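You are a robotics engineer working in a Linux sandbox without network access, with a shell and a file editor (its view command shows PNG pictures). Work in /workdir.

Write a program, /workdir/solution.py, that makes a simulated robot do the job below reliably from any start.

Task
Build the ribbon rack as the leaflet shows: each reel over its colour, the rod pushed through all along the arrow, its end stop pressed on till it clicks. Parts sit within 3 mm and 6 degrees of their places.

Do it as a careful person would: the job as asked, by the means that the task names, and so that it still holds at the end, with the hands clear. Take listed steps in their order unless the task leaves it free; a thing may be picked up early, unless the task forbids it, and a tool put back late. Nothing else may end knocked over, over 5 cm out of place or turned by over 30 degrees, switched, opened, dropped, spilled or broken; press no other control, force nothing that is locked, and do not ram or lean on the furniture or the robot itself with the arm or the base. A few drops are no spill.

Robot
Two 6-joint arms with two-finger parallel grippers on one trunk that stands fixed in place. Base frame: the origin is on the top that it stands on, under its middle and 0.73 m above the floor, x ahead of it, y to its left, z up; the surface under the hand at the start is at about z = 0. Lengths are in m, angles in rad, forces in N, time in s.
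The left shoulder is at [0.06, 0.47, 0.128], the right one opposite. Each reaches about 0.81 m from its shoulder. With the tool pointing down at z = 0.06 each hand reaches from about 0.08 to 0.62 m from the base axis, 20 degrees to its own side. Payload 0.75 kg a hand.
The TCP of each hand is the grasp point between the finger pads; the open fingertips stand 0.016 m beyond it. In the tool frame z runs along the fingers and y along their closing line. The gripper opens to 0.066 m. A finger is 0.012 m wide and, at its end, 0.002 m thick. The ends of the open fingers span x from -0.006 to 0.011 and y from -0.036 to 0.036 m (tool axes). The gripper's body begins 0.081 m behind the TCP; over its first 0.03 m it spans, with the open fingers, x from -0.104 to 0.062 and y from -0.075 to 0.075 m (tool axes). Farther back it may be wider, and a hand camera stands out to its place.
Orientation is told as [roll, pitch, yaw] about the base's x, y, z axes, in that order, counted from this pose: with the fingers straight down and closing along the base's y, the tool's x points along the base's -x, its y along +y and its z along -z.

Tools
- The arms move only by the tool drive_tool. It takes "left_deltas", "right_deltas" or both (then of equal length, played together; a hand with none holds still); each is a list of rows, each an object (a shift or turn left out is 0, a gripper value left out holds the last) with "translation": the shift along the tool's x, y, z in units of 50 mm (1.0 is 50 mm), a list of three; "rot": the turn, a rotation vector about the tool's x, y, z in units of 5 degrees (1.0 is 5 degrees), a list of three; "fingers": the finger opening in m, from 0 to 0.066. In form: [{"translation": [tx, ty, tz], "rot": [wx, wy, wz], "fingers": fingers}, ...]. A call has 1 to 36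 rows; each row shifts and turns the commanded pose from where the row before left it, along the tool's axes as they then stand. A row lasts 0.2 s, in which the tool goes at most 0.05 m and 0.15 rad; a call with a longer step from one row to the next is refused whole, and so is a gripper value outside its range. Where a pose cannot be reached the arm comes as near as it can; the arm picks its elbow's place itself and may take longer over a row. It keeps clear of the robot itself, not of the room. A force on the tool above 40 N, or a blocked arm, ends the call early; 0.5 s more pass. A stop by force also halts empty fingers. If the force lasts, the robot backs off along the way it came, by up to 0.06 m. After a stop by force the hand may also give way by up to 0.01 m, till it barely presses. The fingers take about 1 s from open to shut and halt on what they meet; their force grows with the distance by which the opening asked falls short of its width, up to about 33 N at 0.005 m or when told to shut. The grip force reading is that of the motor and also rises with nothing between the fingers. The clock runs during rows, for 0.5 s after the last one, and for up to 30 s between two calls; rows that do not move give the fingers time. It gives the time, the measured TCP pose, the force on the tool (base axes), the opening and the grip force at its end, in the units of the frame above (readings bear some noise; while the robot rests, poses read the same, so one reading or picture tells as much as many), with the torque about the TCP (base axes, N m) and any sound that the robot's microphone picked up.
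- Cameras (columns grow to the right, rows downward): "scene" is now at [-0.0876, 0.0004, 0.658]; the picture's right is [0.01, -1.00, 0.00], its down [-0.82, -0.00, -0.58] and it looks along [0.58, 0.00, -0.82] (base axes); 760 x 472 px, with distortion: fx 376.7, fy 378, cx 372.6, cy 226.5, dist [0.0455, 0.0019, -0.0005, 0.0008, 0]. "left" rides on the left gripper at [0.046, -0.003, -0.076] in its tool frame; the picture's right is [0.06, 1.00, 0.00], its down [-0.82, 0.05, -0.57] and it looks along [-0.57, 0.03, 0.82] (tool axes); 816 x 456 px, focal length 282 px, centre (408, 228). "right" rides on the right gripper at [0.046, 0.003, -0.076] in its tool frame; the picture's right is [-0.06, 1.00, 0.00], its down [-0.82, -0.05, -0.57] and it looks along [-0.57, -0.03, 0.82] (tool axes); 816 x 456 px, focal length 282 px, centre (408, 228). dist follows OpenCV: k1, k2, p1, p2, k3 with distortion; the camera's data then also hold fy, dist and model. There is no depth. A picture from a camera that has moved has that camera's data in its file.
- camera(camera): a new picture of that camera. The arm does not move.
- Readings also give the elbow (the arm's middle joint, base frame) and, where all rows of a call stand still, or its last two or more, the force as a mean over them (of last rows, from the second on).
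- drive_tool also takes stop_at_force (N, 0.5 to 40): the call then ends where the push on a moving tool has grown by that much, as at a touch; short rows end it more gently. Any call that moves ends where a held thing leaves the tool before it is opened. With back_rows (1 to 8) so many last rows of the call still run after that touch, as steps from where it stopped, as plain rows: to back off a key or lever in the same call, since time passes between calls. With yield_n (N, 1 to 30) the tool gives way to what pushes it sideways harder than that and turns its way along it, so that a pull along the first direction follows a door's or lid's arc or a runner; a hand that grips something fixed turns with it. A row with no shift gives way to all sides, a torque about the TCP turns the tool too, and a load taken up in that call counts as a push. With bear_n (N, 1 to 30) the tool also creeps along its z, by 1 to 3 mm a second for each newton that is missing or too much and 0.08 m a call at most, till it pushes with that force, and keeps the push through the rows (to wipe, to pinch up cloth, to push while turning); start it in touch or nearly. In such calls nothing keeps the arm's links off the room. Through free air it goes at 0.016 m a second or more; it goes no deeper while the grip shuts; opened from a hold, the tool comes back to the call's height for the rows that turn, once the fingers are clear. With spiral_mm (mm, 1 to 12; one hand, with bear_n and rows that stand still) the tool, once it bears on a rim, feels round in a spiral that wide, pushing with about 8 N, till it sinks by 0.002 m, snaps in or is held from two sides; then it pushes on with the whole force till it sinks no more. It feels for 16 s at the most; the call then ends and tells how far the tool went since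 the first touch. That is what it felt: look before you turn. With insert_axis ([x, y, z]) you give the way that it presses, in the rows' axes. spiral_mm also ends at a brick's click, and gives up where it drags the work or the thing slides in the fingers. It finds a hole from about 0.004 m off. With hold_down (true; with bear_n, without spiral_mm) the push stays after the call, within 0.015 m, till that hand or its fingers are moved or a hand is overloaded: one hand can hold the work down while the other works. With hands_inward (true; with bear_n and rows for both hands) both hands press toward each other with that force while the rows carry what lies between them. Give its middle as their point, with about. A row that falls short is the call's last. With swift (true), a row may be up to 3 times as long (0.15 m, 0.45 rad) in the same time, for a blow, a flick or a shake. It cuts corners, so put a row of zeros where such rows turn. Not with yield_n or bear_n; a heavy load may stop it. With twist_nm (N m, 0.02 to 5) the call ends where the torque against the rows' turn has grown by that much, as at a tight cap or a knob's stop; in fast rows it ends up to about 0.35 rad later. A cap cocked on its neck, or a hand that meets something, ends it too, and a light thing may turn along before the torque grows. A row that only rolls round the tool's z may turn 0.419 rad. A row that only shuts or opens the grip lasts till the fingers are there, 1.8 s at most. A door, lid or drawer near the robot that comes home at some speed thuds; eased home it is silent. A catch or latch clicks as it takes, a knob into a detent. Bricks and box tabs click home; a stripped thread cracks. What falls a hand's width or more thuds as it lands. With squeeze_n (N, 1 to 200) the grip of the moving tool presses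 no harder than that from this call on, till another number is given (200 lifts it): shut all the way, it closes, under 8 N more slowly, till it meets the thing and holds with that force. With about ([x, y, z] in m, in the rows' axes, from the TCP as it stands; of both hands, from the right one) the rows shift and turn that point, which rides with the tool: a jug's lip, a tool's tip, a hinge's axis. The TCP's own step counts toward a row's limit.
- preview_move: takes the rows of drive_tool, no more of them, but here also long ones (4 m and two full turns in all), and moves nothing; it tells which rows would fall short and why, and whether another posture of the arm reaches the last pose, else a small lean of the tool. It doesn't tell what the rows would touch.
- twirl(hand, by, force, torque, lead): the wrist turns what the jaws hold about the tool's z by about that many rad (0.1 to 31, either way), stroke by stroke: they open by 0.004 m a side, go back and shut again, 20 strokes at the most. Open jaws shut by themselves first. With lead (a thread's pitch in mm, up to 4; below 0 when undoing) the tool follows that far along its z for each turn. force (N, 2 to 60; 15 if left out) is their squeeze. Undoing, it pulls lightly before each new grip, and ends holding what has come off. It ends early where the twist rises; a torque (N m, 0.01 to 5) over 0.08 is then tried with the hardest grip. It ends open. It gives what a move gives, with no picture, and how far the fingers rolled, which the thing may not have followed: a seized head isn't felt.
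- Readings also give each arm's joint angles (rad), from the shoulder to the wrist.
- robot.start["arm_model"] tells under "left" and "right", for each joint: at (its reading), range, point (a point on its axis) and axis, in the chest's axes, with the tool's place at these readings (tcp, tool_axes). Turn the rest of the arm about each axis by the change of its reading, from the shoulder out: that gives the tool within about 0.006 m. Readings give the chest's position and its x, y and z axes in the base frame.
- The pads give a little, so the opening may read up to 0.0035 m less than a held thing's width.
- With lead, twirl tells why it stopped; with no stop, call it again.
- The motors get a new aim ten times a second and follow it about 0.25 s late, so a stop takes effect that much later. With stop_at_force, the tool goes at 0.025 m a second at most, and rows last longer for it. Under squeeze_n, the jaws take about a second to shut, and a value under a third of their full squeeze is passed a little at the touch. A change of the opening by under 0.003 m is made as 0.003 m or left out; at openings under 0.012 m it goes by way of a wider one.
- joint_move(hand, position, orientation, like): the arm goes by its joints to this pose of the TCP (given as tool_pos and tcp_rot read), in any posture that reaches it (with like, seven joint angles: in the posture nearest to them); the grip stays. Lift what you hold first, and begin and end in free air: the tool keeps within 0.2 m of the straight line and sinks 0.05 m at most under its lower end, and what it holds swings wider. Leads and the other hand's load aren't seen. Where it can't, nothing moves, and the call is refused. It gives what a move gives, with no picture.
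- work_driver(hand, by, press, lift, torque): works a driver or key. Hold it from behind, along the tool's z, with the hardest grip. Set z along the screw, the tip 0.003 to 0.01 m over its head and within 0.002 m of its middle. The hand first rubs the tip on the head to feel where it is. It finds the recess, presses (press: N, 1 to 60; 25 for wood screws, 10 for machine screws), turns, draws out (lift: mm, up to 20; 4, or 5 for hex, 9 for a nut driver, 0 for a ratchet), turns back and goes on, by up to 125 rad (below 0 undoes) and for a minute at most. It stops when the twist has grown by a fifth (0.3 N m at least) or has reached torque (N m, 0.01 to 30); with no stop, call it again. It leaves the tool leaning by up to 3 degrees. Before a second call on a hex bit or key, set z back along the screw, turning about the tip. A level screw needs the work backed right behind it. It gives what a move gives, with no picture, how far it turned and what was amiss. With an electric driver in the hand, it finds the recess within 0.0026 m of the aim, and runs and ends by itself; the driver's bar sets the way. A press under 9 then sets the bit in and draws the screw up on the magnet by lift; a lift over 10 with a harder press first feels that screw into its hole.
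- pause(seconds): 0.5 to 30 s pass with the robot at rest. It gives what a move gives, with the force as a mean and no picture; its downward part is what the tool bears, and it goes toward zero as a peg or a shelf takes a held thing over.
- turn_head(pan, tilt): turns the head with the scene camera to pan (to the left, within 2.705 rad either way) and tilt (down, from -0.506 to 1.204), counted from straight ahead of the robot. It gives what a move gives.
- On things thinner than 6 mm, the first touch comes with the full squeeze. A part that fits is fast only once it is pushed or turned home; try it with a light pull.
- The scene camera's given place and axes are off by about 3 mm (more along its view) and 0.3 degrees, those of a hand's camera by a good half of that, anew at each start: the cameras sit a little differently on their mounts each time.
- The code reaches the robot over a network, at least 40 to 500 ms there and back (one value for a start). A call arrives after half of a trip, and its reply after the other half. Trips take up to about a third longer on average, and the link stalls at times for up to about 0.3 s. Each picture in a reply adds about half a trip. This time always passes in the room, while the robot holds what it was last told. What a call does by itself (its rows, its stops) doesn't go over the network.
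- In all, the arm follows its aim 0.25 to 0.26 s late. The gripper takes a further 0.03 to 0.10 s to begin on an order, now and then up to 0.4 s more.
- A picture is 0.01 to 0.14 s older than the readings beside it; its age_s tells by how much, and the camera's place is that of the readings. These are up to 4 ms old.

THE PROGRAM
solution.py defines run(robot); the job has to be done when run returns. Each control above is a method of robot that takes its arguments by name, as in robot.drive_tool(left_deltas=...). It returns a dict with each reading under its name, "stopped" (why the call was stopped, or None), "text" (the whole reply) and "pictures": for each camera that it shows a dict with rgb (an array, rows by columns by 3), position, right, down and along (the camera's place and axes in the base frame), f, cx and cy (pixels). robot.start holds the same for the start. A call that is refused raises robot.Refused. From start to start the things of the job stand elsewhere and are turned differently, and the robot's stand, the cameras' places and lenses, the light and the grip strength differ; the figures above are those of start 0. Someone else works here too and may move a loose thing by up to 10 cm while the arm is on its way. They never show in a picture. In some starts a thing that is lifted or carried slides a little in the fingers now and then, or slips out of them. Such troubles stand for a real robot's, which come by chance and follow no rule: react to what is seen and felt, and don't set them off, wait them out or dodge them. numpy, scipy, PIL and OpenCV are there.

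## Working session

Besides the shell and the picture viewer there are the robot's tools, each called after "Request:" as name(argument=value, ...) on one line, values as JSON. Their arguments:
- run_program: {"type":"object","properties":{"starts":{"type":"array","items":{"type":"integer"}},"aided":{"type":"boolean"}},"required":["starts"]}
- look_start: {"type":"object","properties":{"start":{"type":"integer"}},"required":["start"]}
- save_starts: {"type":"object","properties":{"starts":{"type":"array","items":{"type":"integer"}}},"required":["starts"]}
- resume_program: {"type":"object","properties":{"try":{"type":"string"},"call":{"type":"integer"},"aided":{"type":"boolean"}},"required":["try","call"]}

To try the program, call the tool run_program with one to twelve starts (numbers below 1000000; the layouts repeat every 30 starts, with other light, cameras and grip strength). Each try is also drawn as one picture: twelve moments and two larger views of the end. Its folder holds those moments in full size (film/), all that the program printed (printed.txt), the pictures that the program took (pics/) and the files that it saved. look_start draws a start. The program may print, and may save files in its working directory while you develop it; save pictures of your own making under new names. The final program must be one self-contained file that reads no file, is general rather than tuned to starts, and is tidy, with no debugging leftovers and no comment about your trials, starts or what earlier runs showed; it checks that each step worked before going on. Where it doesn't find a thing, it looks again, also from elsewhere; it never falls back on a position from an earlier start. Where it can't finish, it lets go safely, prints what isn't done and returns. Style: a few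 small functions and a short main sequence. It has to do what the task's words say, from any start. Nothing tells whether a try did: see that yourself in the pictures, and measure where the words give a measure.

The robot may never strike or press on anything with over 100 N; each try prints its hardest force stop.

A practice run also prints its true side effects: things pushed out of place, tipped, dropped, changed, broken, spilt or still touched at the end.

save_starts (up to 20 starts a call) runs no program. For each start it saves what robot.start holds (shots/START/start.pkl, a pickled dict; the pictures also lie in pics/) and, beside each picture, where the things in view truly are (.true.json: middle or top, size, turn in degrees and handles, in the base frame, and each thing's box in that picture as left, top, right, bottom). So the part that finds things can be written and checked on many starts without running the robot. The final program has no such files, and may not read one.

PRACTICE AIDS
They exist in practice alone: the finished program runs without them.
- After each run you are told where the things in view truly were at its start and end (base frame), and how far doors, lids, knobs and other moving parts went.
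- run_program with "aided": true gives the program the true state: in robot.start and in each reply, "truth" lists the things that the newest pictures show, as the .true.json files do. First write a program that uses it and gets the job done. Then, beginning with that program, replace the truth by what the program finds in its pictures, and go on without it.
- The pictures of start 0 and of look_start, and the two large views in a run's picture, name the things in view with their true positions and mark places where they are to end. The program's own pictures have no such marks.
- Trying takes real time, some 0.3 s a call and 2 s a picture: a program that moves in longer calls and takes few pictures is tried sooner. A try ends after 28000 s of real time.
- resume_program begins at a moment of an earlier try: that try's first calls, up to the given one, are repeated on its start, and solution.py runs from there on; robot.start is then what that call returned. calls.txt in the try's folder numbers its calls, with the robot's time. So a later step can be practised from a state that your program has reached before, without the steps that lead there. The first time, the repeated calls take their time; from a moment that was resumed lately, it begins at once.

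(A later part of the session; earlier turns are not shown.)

Request:
run_program(starts=[99,100,101,103,106,107], aided=true)

```text
start 99: the program ran to its end; ended at 1457 s after 876 calls; force stops 0; side effects: none; picture: runs/061_start99/film.png
truly, at the start (base frame, m): rack base middle [0.389, -0.055, 0.021], turned -102.0 degrees; divider middle [0.277, 0.397, 0.037], turned -91.0 degrees; divider middle [0.276, 0.353, 0.037], turned -91.0 degrees; divider middle [0.276, 0.309, 0.037], turned -91.0 degrees; divider middle [0.275, 0.265, 0.037], turned -91.0 degrees; divider middle [0.274, 0.221, 0.037], turned -91.0 degrees; divider middle [0.273, 0.177, 0.037], turned -91.0 degrees; red ribbon reel middle [0.431, 0.228, 0.034], turned -8.0 degrees; yellow ribbon reel middle [0.455, 0.391, 0.034], turned -8.0 degrees; green ribbon reel middle [0.424, 0.174, 0.034], turned -8.0 degrees; blue ribbon reel middle [0.439, 0.282, 0.034], turned -8.0 degrees; purple ribbon reel middle [0.447, 0.337, 0.034], turned -8.0 degrees; reel rod middle [0.207, -0.383, 0.025], turned 0.0 degrees; guide bar middle [0.483, -0.43, 0.005], turned -98.0 degrees; brass inch scale middle [0.24, -0.108, 0.019], turned -75.0 degrees; black end stop middle [0.258, -0.381, 0.016], turned -180.0 degrees
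truly, at the end (base frame, m): rack base middle [0.391, -0.052, 0.021], turned -102.0 degrees; divider middle [0.429, 0.042, 0.041], turned -101.0 degrees; divider middle [0.421, 0.003, 0.041], turned -101.0 degrees; divider middle [0.413, -0.036, 0.041], turned -102.0 degrees; divider middle [0.405, -0.076, 0.041], turned -102.0 degrees; divider middle [0.397, -0.114, 0.041], turned -102.0 degrees; divider middle [0.389, -0.153, 0.041], turned -102.0 degrees; red ribbon reel middle [0.426, 0.022, 0.053], turned 168.0 degrees; yellow ribbon reel middle [0.417, -0.017, 0.053], turned 168.0 degrees; green ribbon reel middle [0.411, -0.055, 0.053], turned 169.0 degrees; blue ribbon reel middle [0.402, -0.095, 0.053], turned 168.0 degrees; purple ribbon reel middle [0.394, -0.133, 0.053], turned 168.0 degrees; reel rod middle [0.409, -0.058, 0.056], turned 168.0 degrees; guide bar middle [0.364, -0.046, 0.031], turned -102.0 degrees; brass inch scale middle [0.344, -0.043, 0.025], turned -102.0 degrees; black end stop middle [0.434, 0.061, 0.056], turned 168.0 degrees
scale: the scale does not sit right

start 100: the program ran to its end; ended at 1155 s after 684 calls; force stops 0; side effects: none; picture: runs/061_start100/film.png
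truly, at the start (base frame, m): rack base middle [0.345, 0.007, 0.021], turned -113.0 degrees; divider middle [0.116, 0.337, 0.037], turned -84.0 degrees; divider middle [0.12, 0.293, 0.037], turned -84.0 degrees; divider middle [0.124, 0.249, 0.037], turned -84.0 degrees; divider middle [0.129, 0.205, 0.037], turned -84.0 degrees; divider middle [0.133, 0.161, 0.037], turned -84.0 degrees; divider middle [0.138, 0.118, 0.037], turned -84.0 degrees; red ribbon reel middle [0.4, 0.314, 0.034], turned 30.0 degrees; yellow ribbon reel middle [0.317, 0.457, 0.034], turned 30.0 degrees; green ribbon reel middle [0.427, 0.266, 0.034], turned 30.0 degrees; blue ribbon reel middle [0.372, 0.362, 0.034], turned 30.0 degrees; purple ribbon reel middle [0.344, 0.409, 0.034], turned 30.0 degrees; reel rod middle [0.243, -0.315, 0.025], turned -8.0 degrees; guide bar middle [0.491, -0.363, 0.005], turned -73.0 degrees; brass inch scale middle [0.157, -0.046, 0.019], turned -89.0 degrees; black end stop middle [0.294, -0.32, 0.016], turned 172.0 degrees
truly, at the end (base frame, m): rack base middle [0.348, 0.01, 0.021], turned -112.0 degrees; divider middle [0.402, 0.096, 0.041], turned 68.0 degrees; divider middle [0.387, 0.059, 0.041], turned 68.0 degrees; divider middle [0.372, 0.022, 0.041], turned -111.0 degrees; divider middle [0.357, -0.015, 0.041], turned -112.0 degrees; divider middle [0.342, -0.052, 0.041], turned -112.0 degrees; divider middle [0.327, -0.089, 0.041], turned 68.0 degrees; red ribbon reel middle [0.393, 0.077, 0.053], turned 158.0 degrees; yellow ribbon reel middle [0.379, 0.04, 0.053], turned 158.0 degrees; green ribbon reel middle [0.365, 0.005, 0.053], turned 158.0 degrees; blue ribbon reel middle [0.349, -0.035, 0.053], turned 158.0 degrees; purple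 ribbon reel middle [0.334, -0.07, 0.053], turned 158.0 degrees; reel rod middle [0.363, 0.001, 0.056], turned 158.0 degrees; guide bar middle [0.322, 0.022, 0.031], turned 68.0 degrees; brass inch scale middle [0.304, 0.029, 0.025], turned -112.0 degrees; black end stop middle [0.409, 0.114, 0.056], turned 158.0 degrees

start 101: the program ran to its end; ended at 2096 s after 1018 calls; force stops 0; side effects: none; picture: runs/061_start101/film.png
truly, at the start (base frame, m): rack base middle [0.408, -0.035, 0.021], turned -96.0 degrees; divider middle [0.166, 0.363, 0.037], turned -62.0 degrees; divider middle [0.187, 0.325, 0.037], turned -62.0 degrees; divider middle [0.208, 0.286, 0.037], turned -62.0 degrees; divider middle [0.229, 0.247, 0.037], turned -62.0 degrees; divider middle [0.249, 0.209, 0.037], turned -62.0 degrees; divider middle [0.27, 0.17, 0.037], turned -62.0 degrees; red ribbon reel middle [0.362, 0.213, 0.034], turned -6.0 degrees; yellow ribbon reel middle [0.378, 0.377, 0.034], turned -6.0 degrees; green ribbon reel middle [0.357, 0.158, 0.034], turned -6.0 degrees; blue ribbon reel middle [0.368, 0.268, 0.034], turned -6.0 degrees; purple ribbon reel middle [0.373, 0.322, 0.034], turned -6.0 degrees; reel rod middle [0.241, -0.373, 0.025], turned 15.0 degrees; guide bar middle [0.538, -0.445, 0.005], turned -37.0 degrees; brass inch scale middle [0.239, -0.045, 0.019], turned -120.0 degrees; black end stop middle [0.29, -0.359, 0.016], turned -165.0 degrees
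truly, at the end (base frame, m): rack base middle [0.41, -0.032, 0.021], turned -95.0 degrees; divider middle [0.437, 0.065, 0.041], turned 85.0 degrees; divider middle [0.434, 0.026, 0.041], turned 85.0 degrees; divider middle [0.43, -0.014, 0.041], turned 85.0 degrees; divider middle [0.426, -0.054, 0.041], turned 85.0 degrees; divider middle [0.423, -0.094, 0.041], turned 85.0 degrees; divider middle [0.419, -0.133, 0.041], turned 85.0 degrees; red ribbon reel middle [0.437, 0.044, 0.053], turned 175.0 degrees; yellow ribbon reel middle [0.433, 0.004, 0.053], turned 175.0 degrees; green ribbon reel middle [0.429, -0.035, 0.053], turned 175.0 degrees; blue ribbon reel middle [0.425, -0.075, 0.053], turned 173.0 degrees; purple ribbon reel middle [0.422, -0.114, 0.053], turned 175.0 degrees; reel rod middle [0.429, -0.039, 0.056], turned 175.0 degrees; guide bar middle [0.382, -0.029, 0.031], turned -95.0 degrees; brass inch scale middle [0.362, -0.027, 0.025], turned -95.0 degrees; black end stop middle [0.44, 0.083, 0.056], turned 175.0 degrees
divider 5: the base is not where it was
divider 5: the divider does not sit right
divider 5: the divider does not sit right
scale: the scale does not sit right

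start 103: the program ran to its end; ended at 795 s after 430 calls; force stops 0; side effects: none; picture: runs/061_start103/film.png
truly, at the start (base frame, m): rack base middle [0.36, -0.012, 0.021], turned -80.0 degrees; divider middle [0.177, 0.392, 0.037], turned -66.0 degrees; divider middle [0.195, 0.352, 0.037], turned -66.0 degrees; divider middle [0.213, 0.312, 0.037], turned -66.0 degrees; divider middle [0.231, 0.271, 0.037], turned -66.0 degrees; divider middle [0.248, 0.231, 0.037], turned -66.0 degrees; divider middle [0.266, 0.191, 0.037], turned -66.0 degrees; red ribbon reel middle [0.375, 0.31, 0.034], turned -17.0 degrees; yellow ribbon reel middle [0.424, 0.467, 0.034], turned -17.0 degrees; green ribbon reel middle [0.358, 0.257, 0.034], turned -17.0 degrees; blue ribbon reel middle [0.391, 0.362, 0.034], turned -17.0 degrees; purple ribbon reel middle [0.408, 0.415, 0.034], turned -17.0 degrees; reel rod middle [0.21, -0.339, 0.025], turned -9.0 degrees; guide bar middle [0.494, -0.4, 0.005], turned 158.0 degrees; brass inch scale middle [0.215, 0.028, 0.019], turned -102.0 degrees; black end stop middle [0.261, -0.345, 0.016], turned 171.0 degrees
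truly, at the end (base frame, m): rack base middle [0.36, -0.012, 0.021], turned -80.0 degrees; divider middle [0.176, 0.393, 0.037], turned -66.0 degrees; divider middle [0.367, 0.05, 0.041], turned 100.0 degrees; divider middle [0.373, 0.011, 0.041], turned -80.0 degrees; divider middle [0.381, -0.029, 0.041], turned -80.0 degrees; divider middle [0.388, -0.068, 0.041], turned -79.0 degrees; divider middle [0.395, -0.107, 0.041], turned -80.0 degrees; red ribbon reel middle [0.375, 0.31, 0.034], turned -17.0 degrees; yellow ribbon reel middle [0.424, 0.467, 0.034], turned -17.0 degrees; green ribbon reel middle [0.358, 0.257, 0.034], turned -17.0 degrees; blue ribbon reel middle [0.391, 0.362, 0.034], turned -17.0 degrees; purple ribbon reel middle [0.408, 0.415, 0.034], turned -17.0 degrees; reel rod middle [0.21, -0.339, 0.025], turned -9.0 degrees; guide bar middle [0.494, -0.4, 0.005], turned 158.0 degrees; brass inch scale middle [0.215, 0.028, 0.019], turned -102.0 degrees; black end stop middle [0.261, -0.345, 0.016], turned 171.0 degrees
divider 6: the left arm was stopped: out of reach
divider 6: the left arm finds no way to reach the divider and its place
divider 6: the left arm finds no way to reach the divider and its place
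divider 6: the left arm finds no way to reach the divider and its place
divider 6: the left arm finds no way to reach the divider and its place
Not done: divider 6, purple reel, blue reel, green reel, yellow reel, red reel, threading the rod, pushing the rod home, end stop, guide bar, scale (gave up after 5 attempts).

start 106: the program ran to its end; ended at 1585 s after 855 calls; force stops 0; side effects: none; picture: runs/061_start106/film.png
truly, at the start (base frame, m): rack base middle [0.354, -0.062, 0.021], turned -104.0 degrees; divider middle [0.215, 0.361, 0.037], turned -95.0 degrees; divider middle [0.211, 0.318, 0.037], turned -95.0 degrees; divider middle [0.207, 0.274, 0.037], turned -95.0 degrees; divider middle [0.203, 0.23, 0.037], turned -95.0 degrees; divider middle [0.198, 0.186, 0.037], turned -95.0 degrees; divider middle [0.194, 0.142, 0.037], turned -95.0 degrees; red ribbon reel middle [0.331, 0.215, 0.034], turned -4.0 degrees; yellow ribbon reel middle [0.342, 0.38, 0.034], turned -4.0 degrees; green ribbon reel middle [0.328, 0.161, 0.034], turned -4.0 degrees; blue ribbon reel middle [0.335, 0.27, 0.034], turned -4.0 degrees; purple ribbon reel middle [0.338, 0.325, 0.034], turned -4.0 degrees; reel rod middle [0.277, -0.38, 0.025], turned 10.0 degrees; guide bar middle [0.471, -0.387, 0.005], turned 121.0 degrees; brass inch scale middle [0.169, -0.016, 0.019], turned -125.0 degrees; black end stop middle [0.328, -0.37, 0.016], turned -170.0 degrees
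truly, at the end (base frame, m): rack base middle [0.355, -0.059, 0.021], turned -104.0 degrees; divider middle [0.397, 0.034, 0.041], turned 76.0 degrees; divider middle [0.387, -0.005, 0.041], turned 76.0 degrees; divider middle [0.378, -0.044, 0.041], turned 76.0 degrees; divider middle [0.368, -0.083, 0.041], turned -104.0 degrees; divider middle [0.359, -0.122, 0.041], turned -104.0 degrees; divider middle [0.35, -0.16, 0.041], turned -104.0 degrees; red ribbon reel middle [0.392, 0.014, 0.053], turned -14.0 degrees; yellow ribbon reel middle [0.383, -0.024, 0.053], turned -14.0 degrees; green ribbon reel middle [0.374, -0.063, 0.053], turned 166.0 degrees; blue ribbon reel middle [0.364, -0.102, 0.053], turned -14.0 degrees; purple ribbon reel middle [0.355, -0.14, 0.053], turned -14.0 degrees; reel rod middle [0.373, -0.065, 0.056], turned -14.0 degrees; guide bar middle [0.328, -0.052, 0.031], turned -104.0 degrees; brass inch scale middle [0.308, -0.048, 0.025], turned -104.0 degrees; black end stop middle [0.402, 0.053, 0.056], turned -14.0 degrees
scale: the scale does not sit right

start 107: the program ran to its end; ended at 1729 s after 930 calls; force stops 0; side effects: none; picture: runs/061_start107/film.png
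truly, at the start (base frame, m): rack base middle [0.363, -0.056, 0.021], turned -83.0 degrees; divider middle [0.222, 0.364, 0.037], turned -106.0 degrees; divider middle [0.21, 0.321, 0.037], turned -106.0 degrees; divider middle [0.198, 0.279, 0.037], turned -106.0 degrees; divider middle [0.186, 0.237, 0.037], turned -106.0 degrees; divider middle [0.174, 0.194, 0.037], turned -106.0 degrees; divider middle [0.162, 0.152, 0.037], turned -106.0 degrees; red ribbon reel middle [0.358, 0.239, 0.034], turned -12.0 degrees; yellow ribbon reel middle [0.394, 0.4, 0.034], turned -13.0 degrees; green ribbon reel middle [0.346, 0.185, 0.034], turned -12.0 degrees; blue ribbon reel middle [0.37, 0.293, 0.034], turned -12.0 degrees; purple ribbon reel middle [0.382, 0.347, 0.034], turned -13.0 degrees; reel rod middle [0.212, -0.382, 0.025], turned 27.0 degrees; guide bar middle [0.483, -0.461, 0.005], turned 158.0 degrees; brass inch scale middle [0.232, -0.046, 0.019], turned -73.0 degrees; black end stop middle [0.257, -0.357, 0.016], turned -153.0 degrees
truly, at the end (base frame, m): rack base middle [0.363, -0.055, 0.021], turned -83.0 degrees; divider middle [0.369, 0.046, 0.041], turned -83.0 degrees; divider middle [0.374, 0.007, 0.041], turned 97.0 degrees; divider middle [0.379, -0.032, 0.041], turned 98.0 degrees; divider middle [0.384, -0.072, 0.041], turned -83.0 degrees; divider middle [0.389, -0.112, 0.041], turned -83.0 degrees; divider middle [0.394, -0.151, 0.041], turned -83.0 degrees; red ribbon reel middle [0.372, 0.026, 0.053], turned -172.0 degrees; yellow ribbon reel middle [0.376, -0.012, 0.053], turned -173.0 degrees; green ribbon reel middle [0.381, -0.051, 0.053], turned -173.0 degrees; blue ribbon reel middle [0.387, -0.092, 0.053], turned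 -174.0 degrees; purple ribbon reel middle [0.392, -0.131, 0.053], turned -173.0 degrees; reel rod middle [0.382, -0.055, 0.056], turned -173.0 degrees; guide bar middle [0.335, -0.058, 0.031], turned 97.0 degrees; brass inch scale middle [0.316, -0.06, 0.025], turned -83.0 degrees; black end stop middle [0.367, 0.066, 0.056], turned 7.0 degrees
threading the rod: the first hole is not found
```

```bash
cd /workdir; for r in 99 101 106 100 107; do python3 tq.py 061_start$r scale | cut -c1-170; done
```

```text
SAVED scale after call 780 time 1270.90
 WAY right 16.00 0.00 2.74 3 [62.0, 28.0, 95.0, 4.0, 53.0, -47.0] [55.0, 46.0, 64.0, 2.0, 66.0, -24.0] 
  DOWN -7 [0.8 -2.1 0.3 -0.2 -0.3 -0.1] [ 2.8  1.6 15.5] 802    T(-0 -41 37) yaw 1 tilt 2
  THEN resting [2.3 -2.0 -0.0 -0.1 0.0 0.0] 803    T(-0 -41 37) yaw 1 tilt 2
 START scale 0 [-0.5 -0.2 -0.8 -0.1 0.0 0.1] 814    T(2 -47 46) yaw 1 tilt 2
  DOWN 6.50 [1.2 -0.8 11.7 0.1 -0.1 -0.0] [ 1.5  3.3 10.1] 815    T(-0 -46 37) yaw 1 tilt 1
   STOPPED 816 stopped in row 3 (right hand): it sank and bears again, or is held from two sides; the commanded pose is now the measured one 
  SPIRAL [ -1.3   0.  -13. ] stopped in row 3 (right hand): it sank and bears again, or is held from two sides; the commanded pose is now the measured one 
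  DOWN 0 [1.8 1.4 2.4 0.0 -0.6 -0.3] [-2.8 -5.5 -5.1] 817    T(-1 -48 29) yaw 0 tilt 1
 SEATED scale True [-0.0 -0.0 3.1 0.1 -0.2 -0.0] 822    T(-0 -47 25) yaw 0 tilt 0
TROUBLE scale the scale does not sit right 
SAVED scale trouble1 after call 822 time 1360.10
 WAY right 16.00 0.00 2.90 3 [55.0, 45.0, 64.0, 2.0, 66.0, -24.0] [55.0, 46.0, 64.0, 2.0, 66.0, -24.0] 
  DOWN -7 [3.0 0.1 2.8 -0.2 -0.7 0.0] [ 1.4  1.3 16.9] 850    T(-2 -41 37) yaw 0 tilt 0
  THEN resting [2.5 -0.8 0.0 0.5 0.0 0.0] 851    T(-2 -41 37) yaw 0 tilt 0
 START scale 0 [-0.1 -0.5 -1.1 -0.1 0.0 0.1] 858    T(-0 -46 45) yaw 0 tilt 1
  DOWN 6.50 [0.0 0.4 8.5 0.1 -0.2 -0.3] [-0.8 -0.4  4.2] 859    T(-0 -47 34) yaw 0 tilt 2
  DOWN 0 [-0.3 0.3 5.4 0.3 -0.2 -0.4] [ 1.   1.1 15.6] 860    T(-0 -47 31) yaw 0 tilt 3
  DOWN 0 [2.8 0.3 5.6 0.0 -0.6 -0.2] [ 7.6 11.7  1. ] 861    T(-0 -47 31) yaw 0 tilt 3
  DOWN 0 [4.3 1.0 4.0 0.0 -0.6 -0.1] [ 9.4 14.  -0.5] 862    T(1 -48 29) yaw 1 tilt 2
  DOWN 0 [7.2 1.0 5.2 -0.1 -1.1 0.0] [12.1 18.1 -3.3] 863    T(2 -48 30) yaw 1 tilt 3
  DOWN 0 [1.3 1.1 0.3 -0.1 -0.2 0.1] [-6.4 -9.3 -1. ] 864    T(1 -48 26) yaw 1 tilt 1
 SEATED scale True [-0.0 0.0 -0.3 -0.0 0.3 0.0] 869    T(1 -48 25) yaw 0 tilt 0
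SAVED scale after call 923 time 1906.20
 WAY right 16.00 0.00 2.74 3 [67.0, 37.0, 81.0, -1.0, 57.0, 8.0] [54.0, 51.0, 54.0, 3.0, 70.0, -31.0] 
  DOWN -7 [2.2 -2.0 0.6 -0.5 -0.5 0.2] [ 3.7  4.3 14.2] 941    T(-2 -41 37) yaw 0 tilt 2
  THEN resting [2.7 -2.1 0.0 -0.5 -0.0 0.1] 942    T(-2 -41 37) yaw 0 tilt 2
 START scale 0 [0.4 0.2 -1.2 0.2 0.3 -0.2] 953    T(0 -49 45) yaw -1 tilt 3
  DOWN 6.50 [0.2 -0.2 7.0 0.5 -0.0 -0.2] [1.1 2.3 2.7] 954    T(0 -48 32) yaw 0 tilt 2
  DOWN 0 [0.0 -0.3 0.3 0.3 -0.1 -0.2] [2.  2.4 2.8] 955    T(1 -48 25) yaw 0 tilt 2
 SEATED scale True [0.0 -0.0 5.0 0.2 -0.5 -0.0] 960    T(1 -48 25) yaw 0 tilt 0
TROUBLE scale the scale does not sit right 
SAVED scale trouble1 after call 960 time 1973.40
 WAY right 16.00 0.00 2.74 3 [54.0, 51.0, 54.0, 3.0, 71.0, -31.0] [54.0, 51.0, 54.0, 3.0, 70.0, -31.0] 
  DOWN -7 [1.1 -0.9 3.7 -0.0 -0.2 0.1] [ 2.6  2.9 17.4] 987    T(2 -42 37) yaw 0 tilt 1
  THEN resting [1.5 -1.5 -0.0 0.1 -0.0 0.4] 988    T(2 -42 37) yaw 0 tilt 1
 START scale 0 [-0.7 -0.6 -0.3 -0.1 0.2 0.1] 999    T(3 -48 46) yaw 0 tilt 3
  DOWN 6.50 [0.5 -0.2 8.8 -0.2 -0.1 0.1] [0.3 2.8 4.9] 1000    T(2 -48 34) yaw 0 tilt 3
  DOWN 0 [1.4 -0.4 6.1 -0.2 -0.3 0.0] [ 2.1  4.5 12.6] 1001    T(2 -48 31) yaw 0 tilt 4
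  DOWN 0 [4.2 -0.4 6.3 -0.1 -0.7 -0.1] [ 8.4 14.2 -0.3] 1002    T(2 -48 31) yaw 0 tilt 4
  DOWN 0 [3.6 -0.4 6.4 -0.1 -0.7 0.1] [ 8.4 14.4  0.1] 1003    T(5 -49 31) yaw 0 tilt 4
  DOWN 0 [4.4 -0.1 6.6 -0.2 -0.8 0.0] [ 8.2 14.3  1.2] 1004    T(8 -48 31) yaw 0 tilt 4
  DOWN 0 [2.0 -0.5 6.1 -0.2 -0.8 -0.1] [ -7.8 -12.5   6.5] 1005    T(4 -48 31) yaw 0 tilt 4
  DOWN 0 [0.3 -0.6 0.2 -0.0 -0.3 -0.2] [ -8.3 -11.7   0.4] 1006    T(-1 -48 25) yaw 0 tilt 2
 SEATED scale True [0.0 0.0 -0.9 -0.0 -0.1 -0.0] 1011    T(-1 -48 25) yaw 0 tilt 4
SAVED scale after call 762 time 1413.30
 WAY right 16.00 0.00 2.74 3 [77.0, 37.0, 81.0, -2.0, 58.0, 23.0] [58.0, 40.0, 74.0, 2.0, 61.0, -19.0] 
  DOWN -7 [-0.1 -1.4 0.1 -0.1 -0.5 -0.3] [ 1.  -1.2 12.6] 783    T(0 -43 37) yaw 0 tilt 2
  THEN resting [0.0 -0.1 -0.0 0.4 -0.0 -0.5] 784    T(0 -43 37) yaw 0 tilt 2
 START scale 0 [-0.4 0.2 0.8 0.0 -0.2 0.1] 791    T(1 -49 47) yaw 1 tilt 3
  DOWN 6.50 [0.4 -1.0 7.2 0.2 0.1 0.0] [1.1 2.4 3.9] 792    T(-0 -49 33) yaw 1 tilt 3
  DOWN 0 [-0.3 -0.7 1.4 0.2 0.1 0.0] [1.4 1.9 2.5] 793    T(1 -48 27) yaw 0 tilt 3
 SEATED scale True [-0.0 -0.0 3.2 0.1 -2.4 -0.1] 798    T(0 -47 25) yaw 0 tilt 0
TROUBLE scale the scale does not sit right 
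SAVED scale trouble1 after call 798 time 1470.50
 WAY right 16.00 0.00 2.91 3 [58.0, 39.0, 76.0, 3.0, 59.0, -20.0] [58.0, 41.0, 73.0, 2.0, 62.0, -19.0] 
  DOWN -7 [2.6 -0.2 2.5 -0.3 -0.6 0.4] [-0.8 -1.3 18.3] 831    T(-2 -44 37) yaw 1 tilt 1
  THEN resting [2.8 0.5 -0.0 0.2 0.0 0.2] 832    T(-2 -44 37) yaw 1 tilt 1
 START scale 0 [-0.7 -0.4 0.4 -0.1 -0.1 0.2] 841    T(1 -48 47) yaw 1 tilt 2
  DOWN 6.50 [-0.3 -0.2 6.8 0.3 -0.2 -0.1] [0.7 2.3 2.3] 842    T(1 -48 32) yaw 0 tilt 2
  DOWN 0 [-0.5 -0.4 0.3 0.3 -0.0 -0.1] [0.2 0.4 4.1] 843    T(1 -48 25) yaw 0 tilt 2
 SEATED scale True [0.0 -0.0 1.5 0.1 -0.0 -0.0] 848    T(1 -48 25) yaw 0 tilt 0
SAVED scale after call 633 time 1076.70
 WAY right 15.17 0.83 2.74 3 [76.0, 27.0, 98.0, 6.0, 41.0, -19.0] [64.0, 46.0, 64.0, 1.0, 55.0, -4.0] 
  DOWN -7 [1.3 -0.5 0.3 -0.2 -0.3 -0.2] [-0.5 -1.   6.9] 653    T(-1 -43 37) yaw 0 tilt 2
  THEN resting [1.8 0.6 0.0 -0.2 0.0 -0.2] 654    T(-1 -43 37) yaw 0 tilt 2
 START scale 0 [0.4 0.2 1.1 0.1 -0.1 0.0] 665    T(1 -49 47) yaw 0 tilt 2
  DOWN 6.50 [1.2 -0.4 9.5 -0.0 -0.3 -0.1] [0.7 2.9 3.8] 666    T(1 -48 34) yaw 0 tilt 2
  DOWN 0 [1.9 -0.5 3.6 -0.0 -0.4 -0.0] [0.8 2.1 3.9] 667    T(0 -48 28) yaw 0 tilt 3
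  DOWN 0 [3.9 -0.5 7.8 -0.2 -1.2 -0.1] [ 8.3 18.5 -5.8] 668    T(1 -48 32) yaw 0 tilt 3
  DOWN 0 [6.6 -0.4 10.1 -0.3 -1.6 -0.0] [ 9.  19.2 -3.5] 669    T(1 -49 34) yaw 0 tilt 4
  DOWN 0 [8.6 -0.2 12.9 -0.3 -2.2 -0.0] [ 9.9 20.9 -2.8] 670    T(1 -49 37) yaw 0 tilt 5
  DOWN 0 [3.2 -0.4 3.2 -0.4 -1.0 0.1] [-2.7 -7.1  0.7] 671    T(1 -49 27) yaw 0 tilt 3
  DOWN 0 [-1.1 -0.7 0.6 -0.3 -0.0 0.1] [ -7.5 -15.8   2.6] 672    T(-1 -49 25) yaw 0 tilt 2
 SEATED scale True [-0.0 -0.0 1.5 0.1 0.1 0.0] 677    T(-1 -48 25) yaw 0 tilt 0
SAVED scale after call 880 time 1639.60
 WAY right 16.00 0.00 2.74 3 [69.0, 41.0, 74.0, -3.0, 69.0, 143.0] [59.0, 45.0, 66.0, -3.0, 73.0, 143.0] 
  DOWN -7 [-0.1 1.0 0.8 0.4 0.3 0.0] [ 2.9  4.1 14. ] 899    T(-0 -42 37) yaw 0 tilt 1
  THEN resting [0.0 0.9 0.0 0.0 -0.0 -0.0] 900    T(-0 -42 37) yaw 0 tilt 1
 START scale 0 [-0.7 0.2 0.2 -0.0 0.1 -0.0] 915    T(-1 -48 46) yaw 0 tilt 2
  DOWN 6.50 [0.2 0.9 6.3 -0.0 -0.4 -0.1] [0.2 1.6 2.9] 916    T(0 -47 32) yaw 0 tilt 2
  DOWN 0 [-0.1 0.8 0.8 -0.0 -0.4 -0.1] [1.4 1.7 3.3] 917    T(-1 -47 26) yaw 0 tilt 2
 SEATED scale True [-0.0 0.0 2.4 -0.1 -0.1 0.0] 922    T(-1 -47 25) yaw 0 tilt 0
```

```bash
cd /workdir; sed -n '/SAVED divider 6 after/,/trouble2/p' runs/061_start103/log.txt | grep -v "back \[\|forth \[" | cut -c1-260; echo; python3 tq.py 061_start101 divider | sed -n '/SAVED divider 5 after/,/SAVED divider 6/p' | cut -c1-170; sed -n '/SAVED threading the rod after/,/trouble1/p' runs/061_start107/log.txt | grep -v "back \[\|forth \[" | cut -c1-150
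```

```text
SAVED divider 6 after call 269 time 550.10
PLAN divider [('left', 2, -100)]
 WAY left 2.02 2.00 0.00 12 [-6.0, 9.0, 133.0, -19.0, 75.0, 161.0] [-67.0, 38.0, 86.0, 49.0, 57.0, -106.0]
  sight left divider tray 0.64 253 [-2.9 -9.1 4.9 2.6 -3.5 -0.9]
time: 575.9
left_tool_pos: [0.1798, 0.3981, 0.097]
left_tcp_rot: [-0.038, -0.695, -2.731]
left_contact_force: [1.6, 0.1, 5.9]
left_torque: [-0.1, 0.31, 0.0]
left_gripper_width: 0.0358
left_finger_force: 0.1
left_joint angles: [0.117, -0.183, 0.0, 2.412, 0.291, 1.553, -2.733]
left_elbow: [0.064, 0.46
TROUBLE divider 6 the left arm was stopped: out of reach
SAVED divider 6 trouble1 after call 278 time 575.90
   find base 1118 0.89 0.65 0.88 0.89
   find divider tray 802 0.91 0.80 0.81 0.81
   find reel tray 950 0.74 0.44 0.42 0.43
   find rod tray 791 0.92 0.80 0.92 0.80
   find guide bar 381 0.91 0.82 0.87 0.91
   find scale holder 236 0.78 0.78 0.78 0.78
  [d027_scene call 288]
PLAN divider [('left', -1, -100)]
 refused -0.81
 refused -0.81
 refused -3.74
 refused -3.74
 refused -6.19
 refused -6.19
 refused -7.02
 refused -7.02
 refused -7.74
 refused -7.74
 refused -8.75
 refused -11.02
 refused -11.02
 refused -12.46
 refused -12.46
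 refused -14.08
 refused -14.08
 refused -14.08
 refused -14.08
 refused -14.46
TROUBLE divider 6 the left arm finds no way to reach the divider and its place
SAVED divider 6 trouble2 after call 315 time 635.50

SAVED divider 5 after call 246 time 556.80
 WAY left 8.00 2.00 0.00 12 [-18.0, 12.0, 129.0, -30.0, 72.0, 151.0] [-60.0, 49.0, 67.0, 45.0, 48.0, -80.0] 
  DOWN -7 [2.8 0.9 0.5 0.6 -0.5 -0.4] [-0.1 -1.9 12. ] 268    T(-56 -33 53) yaw 0 tilt 0
  THEN resting [3.8 0.2 0.0 0.0 -0.2 -1.0] 269    T(-56 -33 53) yaw 0 tilt 0
 START divider 0 [-0.5 -0.5 -1.0 -0.4 0.0 0.1] 276    T(-61 17 62) yaw 0 tilt 1
  DOWN 7 [-0.1 1.1 10.1 0.3 0.0 -0.1] [ 1.3 -1.6  4.9] 277    T(-60 18 51) yaw 0 tilt 1
  SPIRAL [  0.6   0.1 -11.2] None 
 START divider 1 [0.5 -0.1 1.5 0.1 -0.1 -0.0] 286    T(-60 16 65) yaw 0 tilt 1
  DOWN 7 [-0.6 -0.6 10.7 0.3 0.1 -0.1] [-2.3  2.2  5.4] 287    T(-60 16 52) yaw 0 tilt 1
   STOPPED 288 stopped in row 3 (left hand): it sank and bears again, or is held from two sides; the commanded pose is now the measured one 
  SPIRAL [-0.8 -0.3 -9.9] stopped in row 3 (left hand): it sank and bears again, or is held from two sides; the commanded pose is now the measured one 
TROUBLE divider 5 the base is not where it was 
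SAVED divider 5 trouble1 after call 293 time 687.80
 WAY left 16.00 0.00 0.00 12 [-55.0, 54.0, 50.0, 17.0, 63.0, -55.0] [-55.0, 54.0, 50.0, 17.0, 63.0, -55.0] 
  DOWN -7 [1.6 0.6 -0.1 0.5 -0.3 -0.0] [ 0.  -1.4 10.4] 321    T(-58 -30 58) yaw 0 tilt 19
  THEN resting [2.5 1.4 0.0 -0.0 -0.5 -0.2] 322    T(-58 -30 58) yaw 0 tilt 19
 START divider 0 [0.2 0.1 1.3 -0.3 -0.2 -0.2] 331    T(-60 18 69) yaw 0 tilt 20
  DOWN 7 [0.2 -0.0 7.7 0.1 0.2 -0.1] [1.2 0.3 4.1] 332    T(-60 18 54) yaw 0 tilt 19
  DOWN 0.50 [-0.1 -0.4 0.8 0.1 0.2 -0.1] [ 1.7 -2.7  3.4] 333    T(-60 18 47) yaw 0 tilt 19
 SEATED divider True [0.3 -1.6 3.6 -8.7 0.2 -0.1] 338    T(-60 18 46) yaw 0 tilt 20
TROUBLE divider 5 the divider does not sit right 
SAVED divider 5 trouble2 after call 338 time 794.60
 WAY left 14.00 2.00 0.00 12 [-57.0, 50.0, 60.0, 31.0, 53.0, -66.0] [-60.0, 49.0, 67.0, 45.0, 48.0, -80.0] 
  DOWN -7 [1.7 2.5 2.1 0.6 -0.3 -0.2] [-0.8 -1.6 12.6] 365    T(-58 -30 56) yaw 0 tilt 10
  THEN resting [2.3 -1.1 0.0 -0.0 -0.3 -0.6] 366    T(-57 -30 56) yaw 0 tilt 10
 START divider 0 [0.1 -0.2 1.1 0.1 -0.2 0.2] 375    T(-60 21 67) yaw 0 tilt 10
  DOWN 7 [0.2 0.6 6.7 0.1 0.3 -0.1] [-0.2 -1.1  3.9] 376    T(-60 21 50) yaw 0 tilt 11
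  DOWN 0.50 [-0.4 1.6 3.2 0.5 0.1 -0.1] [ 1.1 -0.5  5. ] 377    T(-60 22 47) yaw 0 tilt 10
 SEATED divider True [0.3 -0.9 5.3 -13.0 -0.1 -0.3] 382    T(-60 23 46) yaw 0 tilt 14
TROUBLE divider 5 the divider does not sit right 
SAVED divider 5 trouble3 after call 382 time 894.60
 WAY left 14.00 2.00 0.00 12 [-56.0, 52.0, 56.0, 24.0, 57.0, -60.0] [-60.0, 49.0, 67.0, 45.0, 47.0, -80.0] 
  DOWN -7 [0.9 2.3 -0.5 0.3 -0.2 0.1] [-0.9 -3.   9.8] 409    T(-58 -28 53) yaw 0 tilt 0
  THEN resting [0.8 4.2 -0.0 0.0 -0.0 -0.2] 410    T(-58 -28 53) yaw 0 tilt 0
 START divider 0 [-0.0 0.2 0.4 0.1 -0.1 0.1] 417    T(-60 18 63) yaw 0 tilt 0
  DOWN 7 [-0.5 0.8 7.5 0.2 -0.1 -0.0] [ 1.3 -2.   4.3] 418    T(-60 18 48) yaw 0 tilt 0
  DOWN 0.50 [-0.8 1.1 0.4 0.1 0.1 -0.1] [-0.9  0.9  4.2] 419    T(-20 18 41) yaw 0 tilt 0
 SEATED divider True [0.1 -0.0 -0.7 -0.7 -0.1 -0.1] 424    T(-20 18 41) yaw 0 tilt 0
SAVED divider 6 after call 424 time 997.70
SAVED threading the rod after call 595 time 1143.50
 WAY right 13.00 3.00 0.00 9.80 [1.0, 21.0, 120.0, 13.0, 78.0, -116.0] [8.0, 24.0, 100.0, 31.0, 60.0, -106.0]
  sight right rod tray 0.78 312 [10.3 -5.3 -1.1 1.5 3.6 3.4]
  sight right rod tray 0.66 325 [-0.9 -0.8 -0.0 0.2 -0.5 -0.4]
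  measure right rod 0.85 162 [-0.1 0.1 -0.1 -0.0 -0.5 -0.2]
  [d065_pick call 605]
   settle 0 [-1.3 -1.7 -0.1 0.4 -0.6 -0.7]
   settle 1 [-0.7 0.0 -0.4 0.1 -0.2 -0.4]
  at part [0.2 -0.2 0.3 -0.3 -0.2 0.3]
  hold 8.60 [-0.2 0.0 0.3 0.0 0.1 0.0]
  sight left base 0.69 1031 [1.1 -2.2 0.3 1.0 -0.2 0.1]
  sight right base 0.62 116 [2.2 -0.8 -7.4 0.2 -0.3 0.9]
  measure right rod 0.96 14 [-0.0 -0.0 -0.0 0.0 0.9 -0.1]
  [d066_along call 620]
 ALONG [-39.9 2.2 -11.3 -0.1 1.9 0.9] [271.6  17.8  48.8] 620
  sight right base 0.68 100 [-1.4 0.6 -0.2 -0.1 0.2 0.3]
  measure right rod 0.96 14 [-0.0 -0.0 0.0 -0.0 0.0 -0.0]
  [d067_along call 622]
 ALONG [-30.0 0.4 -10.7 -0.3 0.5 0.5] [261.8  18.6  46.3] 622
 TRIAL -24 -24.04 [ 4.6 -0.6 -3.9] 623
 TRIAL -20 -19.35 [ 8.5  0.6 -2.7] 624
 TRIAL -16 -15.21 [10.1 -0.3 -3.6] 625
 TRIAL -12 -10.83 [11.  -0.5 -3.8] 626
 TRIAL -8 -7.17 [ 7.6  0.  -2.1] 627
 TRIAL -4 -2.69 [ 4.6 -0.5 -2.2] 628
 TRIAL 0 1.60 [ 7.7  0.3 -2.7] 629
 TRIAL 4 3.57 [ 2.3 -0.5 -3.5] 630
 TRIAL 8 4.23 [-1.1 -3.  -2.9] 631
 TRIAL 12 5.02 [-6.2 -5.2 -0.9] 632
  measure left base 0.80 269 [0.0 0.0 0.0 0.0 -0.0 -0.1]
  sight right base 0.70 78 [1.8 0.1 -2.0 -0.0 0.0 0.2]
  measure right rod 0.09 14 [-0.0 0.0 -0.0 -0.0 1.4 0.0]
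  [d068_along call 635]
 ALONG [-8.2 0.8 -5.2 -0.2 0.7 0.5] [239.9  18.2  52.2] 635
  sight right base 0.65 103 [0.5 0.4 -0.7 0.1 -0.1 -0.1]
  measure right rod 0.09 12 [-0.0 0.0 -0.0 -0.0 1.5 0.0]
  [d069_along call 637]
 ALONG [-10.4 11.5 -3.1 -0.5 0.9 0.4] [242.2   7.3  54.8] 637
  sight right base 0.62 93 [0.7 -0.2 0.3 -0.1 -0.1 -0.1]
  measure right rod 0.11 12 [-0.0 0.0 -0.0 -0.0 1.4 0.0]
  [d070_along call 639]
 ALONG [-10.5 -12.8 -4.0 -0.5 1.1 0.3] [242.3  31.3  54.3] 639
TROUBLE threading the rod the first hole is not found
SAVED threading the rod trouble1 after call 639 time 1220.60
```

```bash
cd /workdir; ls; wc -l src/*; ls runs | tail -20
```

```text
__pycache__
build.py
bundle.py
dev.py
dry.py
dry_a.txt
dry_b.txt
e.py
e1.py
ed.py
full.py
log.txt
mont.py
pics
res.py
runs
shots
sights.pkl
solution.py
src
src_ctx10
src_ctx11
src_ctx5
src_ctx7
src_ctx8
src_ctx9
src_old
src_v3
start0
t1.py
t10.py
t11.py
t12.py
t13.py
t14.py
t15.py
t16.py
t17.py
t18.py
t2.py
t20.py
t21.py
t22.py
t23.py
t24.py
t25.py
t26.py
t27.py
t28.py
t3.py
t30.py
t31.py
t32.py
t33.py
t34.py
t35.py
t36.py
t37.py
t38.py
t4.py
t40.py
t41.py
t42.py
t43.py
t44.py
t45.py
t46.py
t5.py
t6.py
t7.py
t8.py
t9.py
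tq.py
tr.py
v
xlib.py
zoom.py
   63 src/00_head.py
   86 src/10_shapes.py
   74 src/20_models.py
  215 src/30_vision.py
   98 src/35_find.py
   62 src/36_kit.py
  153 src/40_arm.py
  193 src/50_hand.py
  225 src/60_handling.py
   74 src/70_steps.py
  267 src/75_rod.py
   60 src/78_bar.py
  105 src/90_main.py
 1675 total
054_start64
054_start66
054_start72
054_start74
055_start64
055_start66
056_start72
057_start72
058_start64
058_start66
058_start67
058_start68
059_start64
060_start67
061_start100
061_start101
061_start103
061_start106
061_start107
061_start99
```

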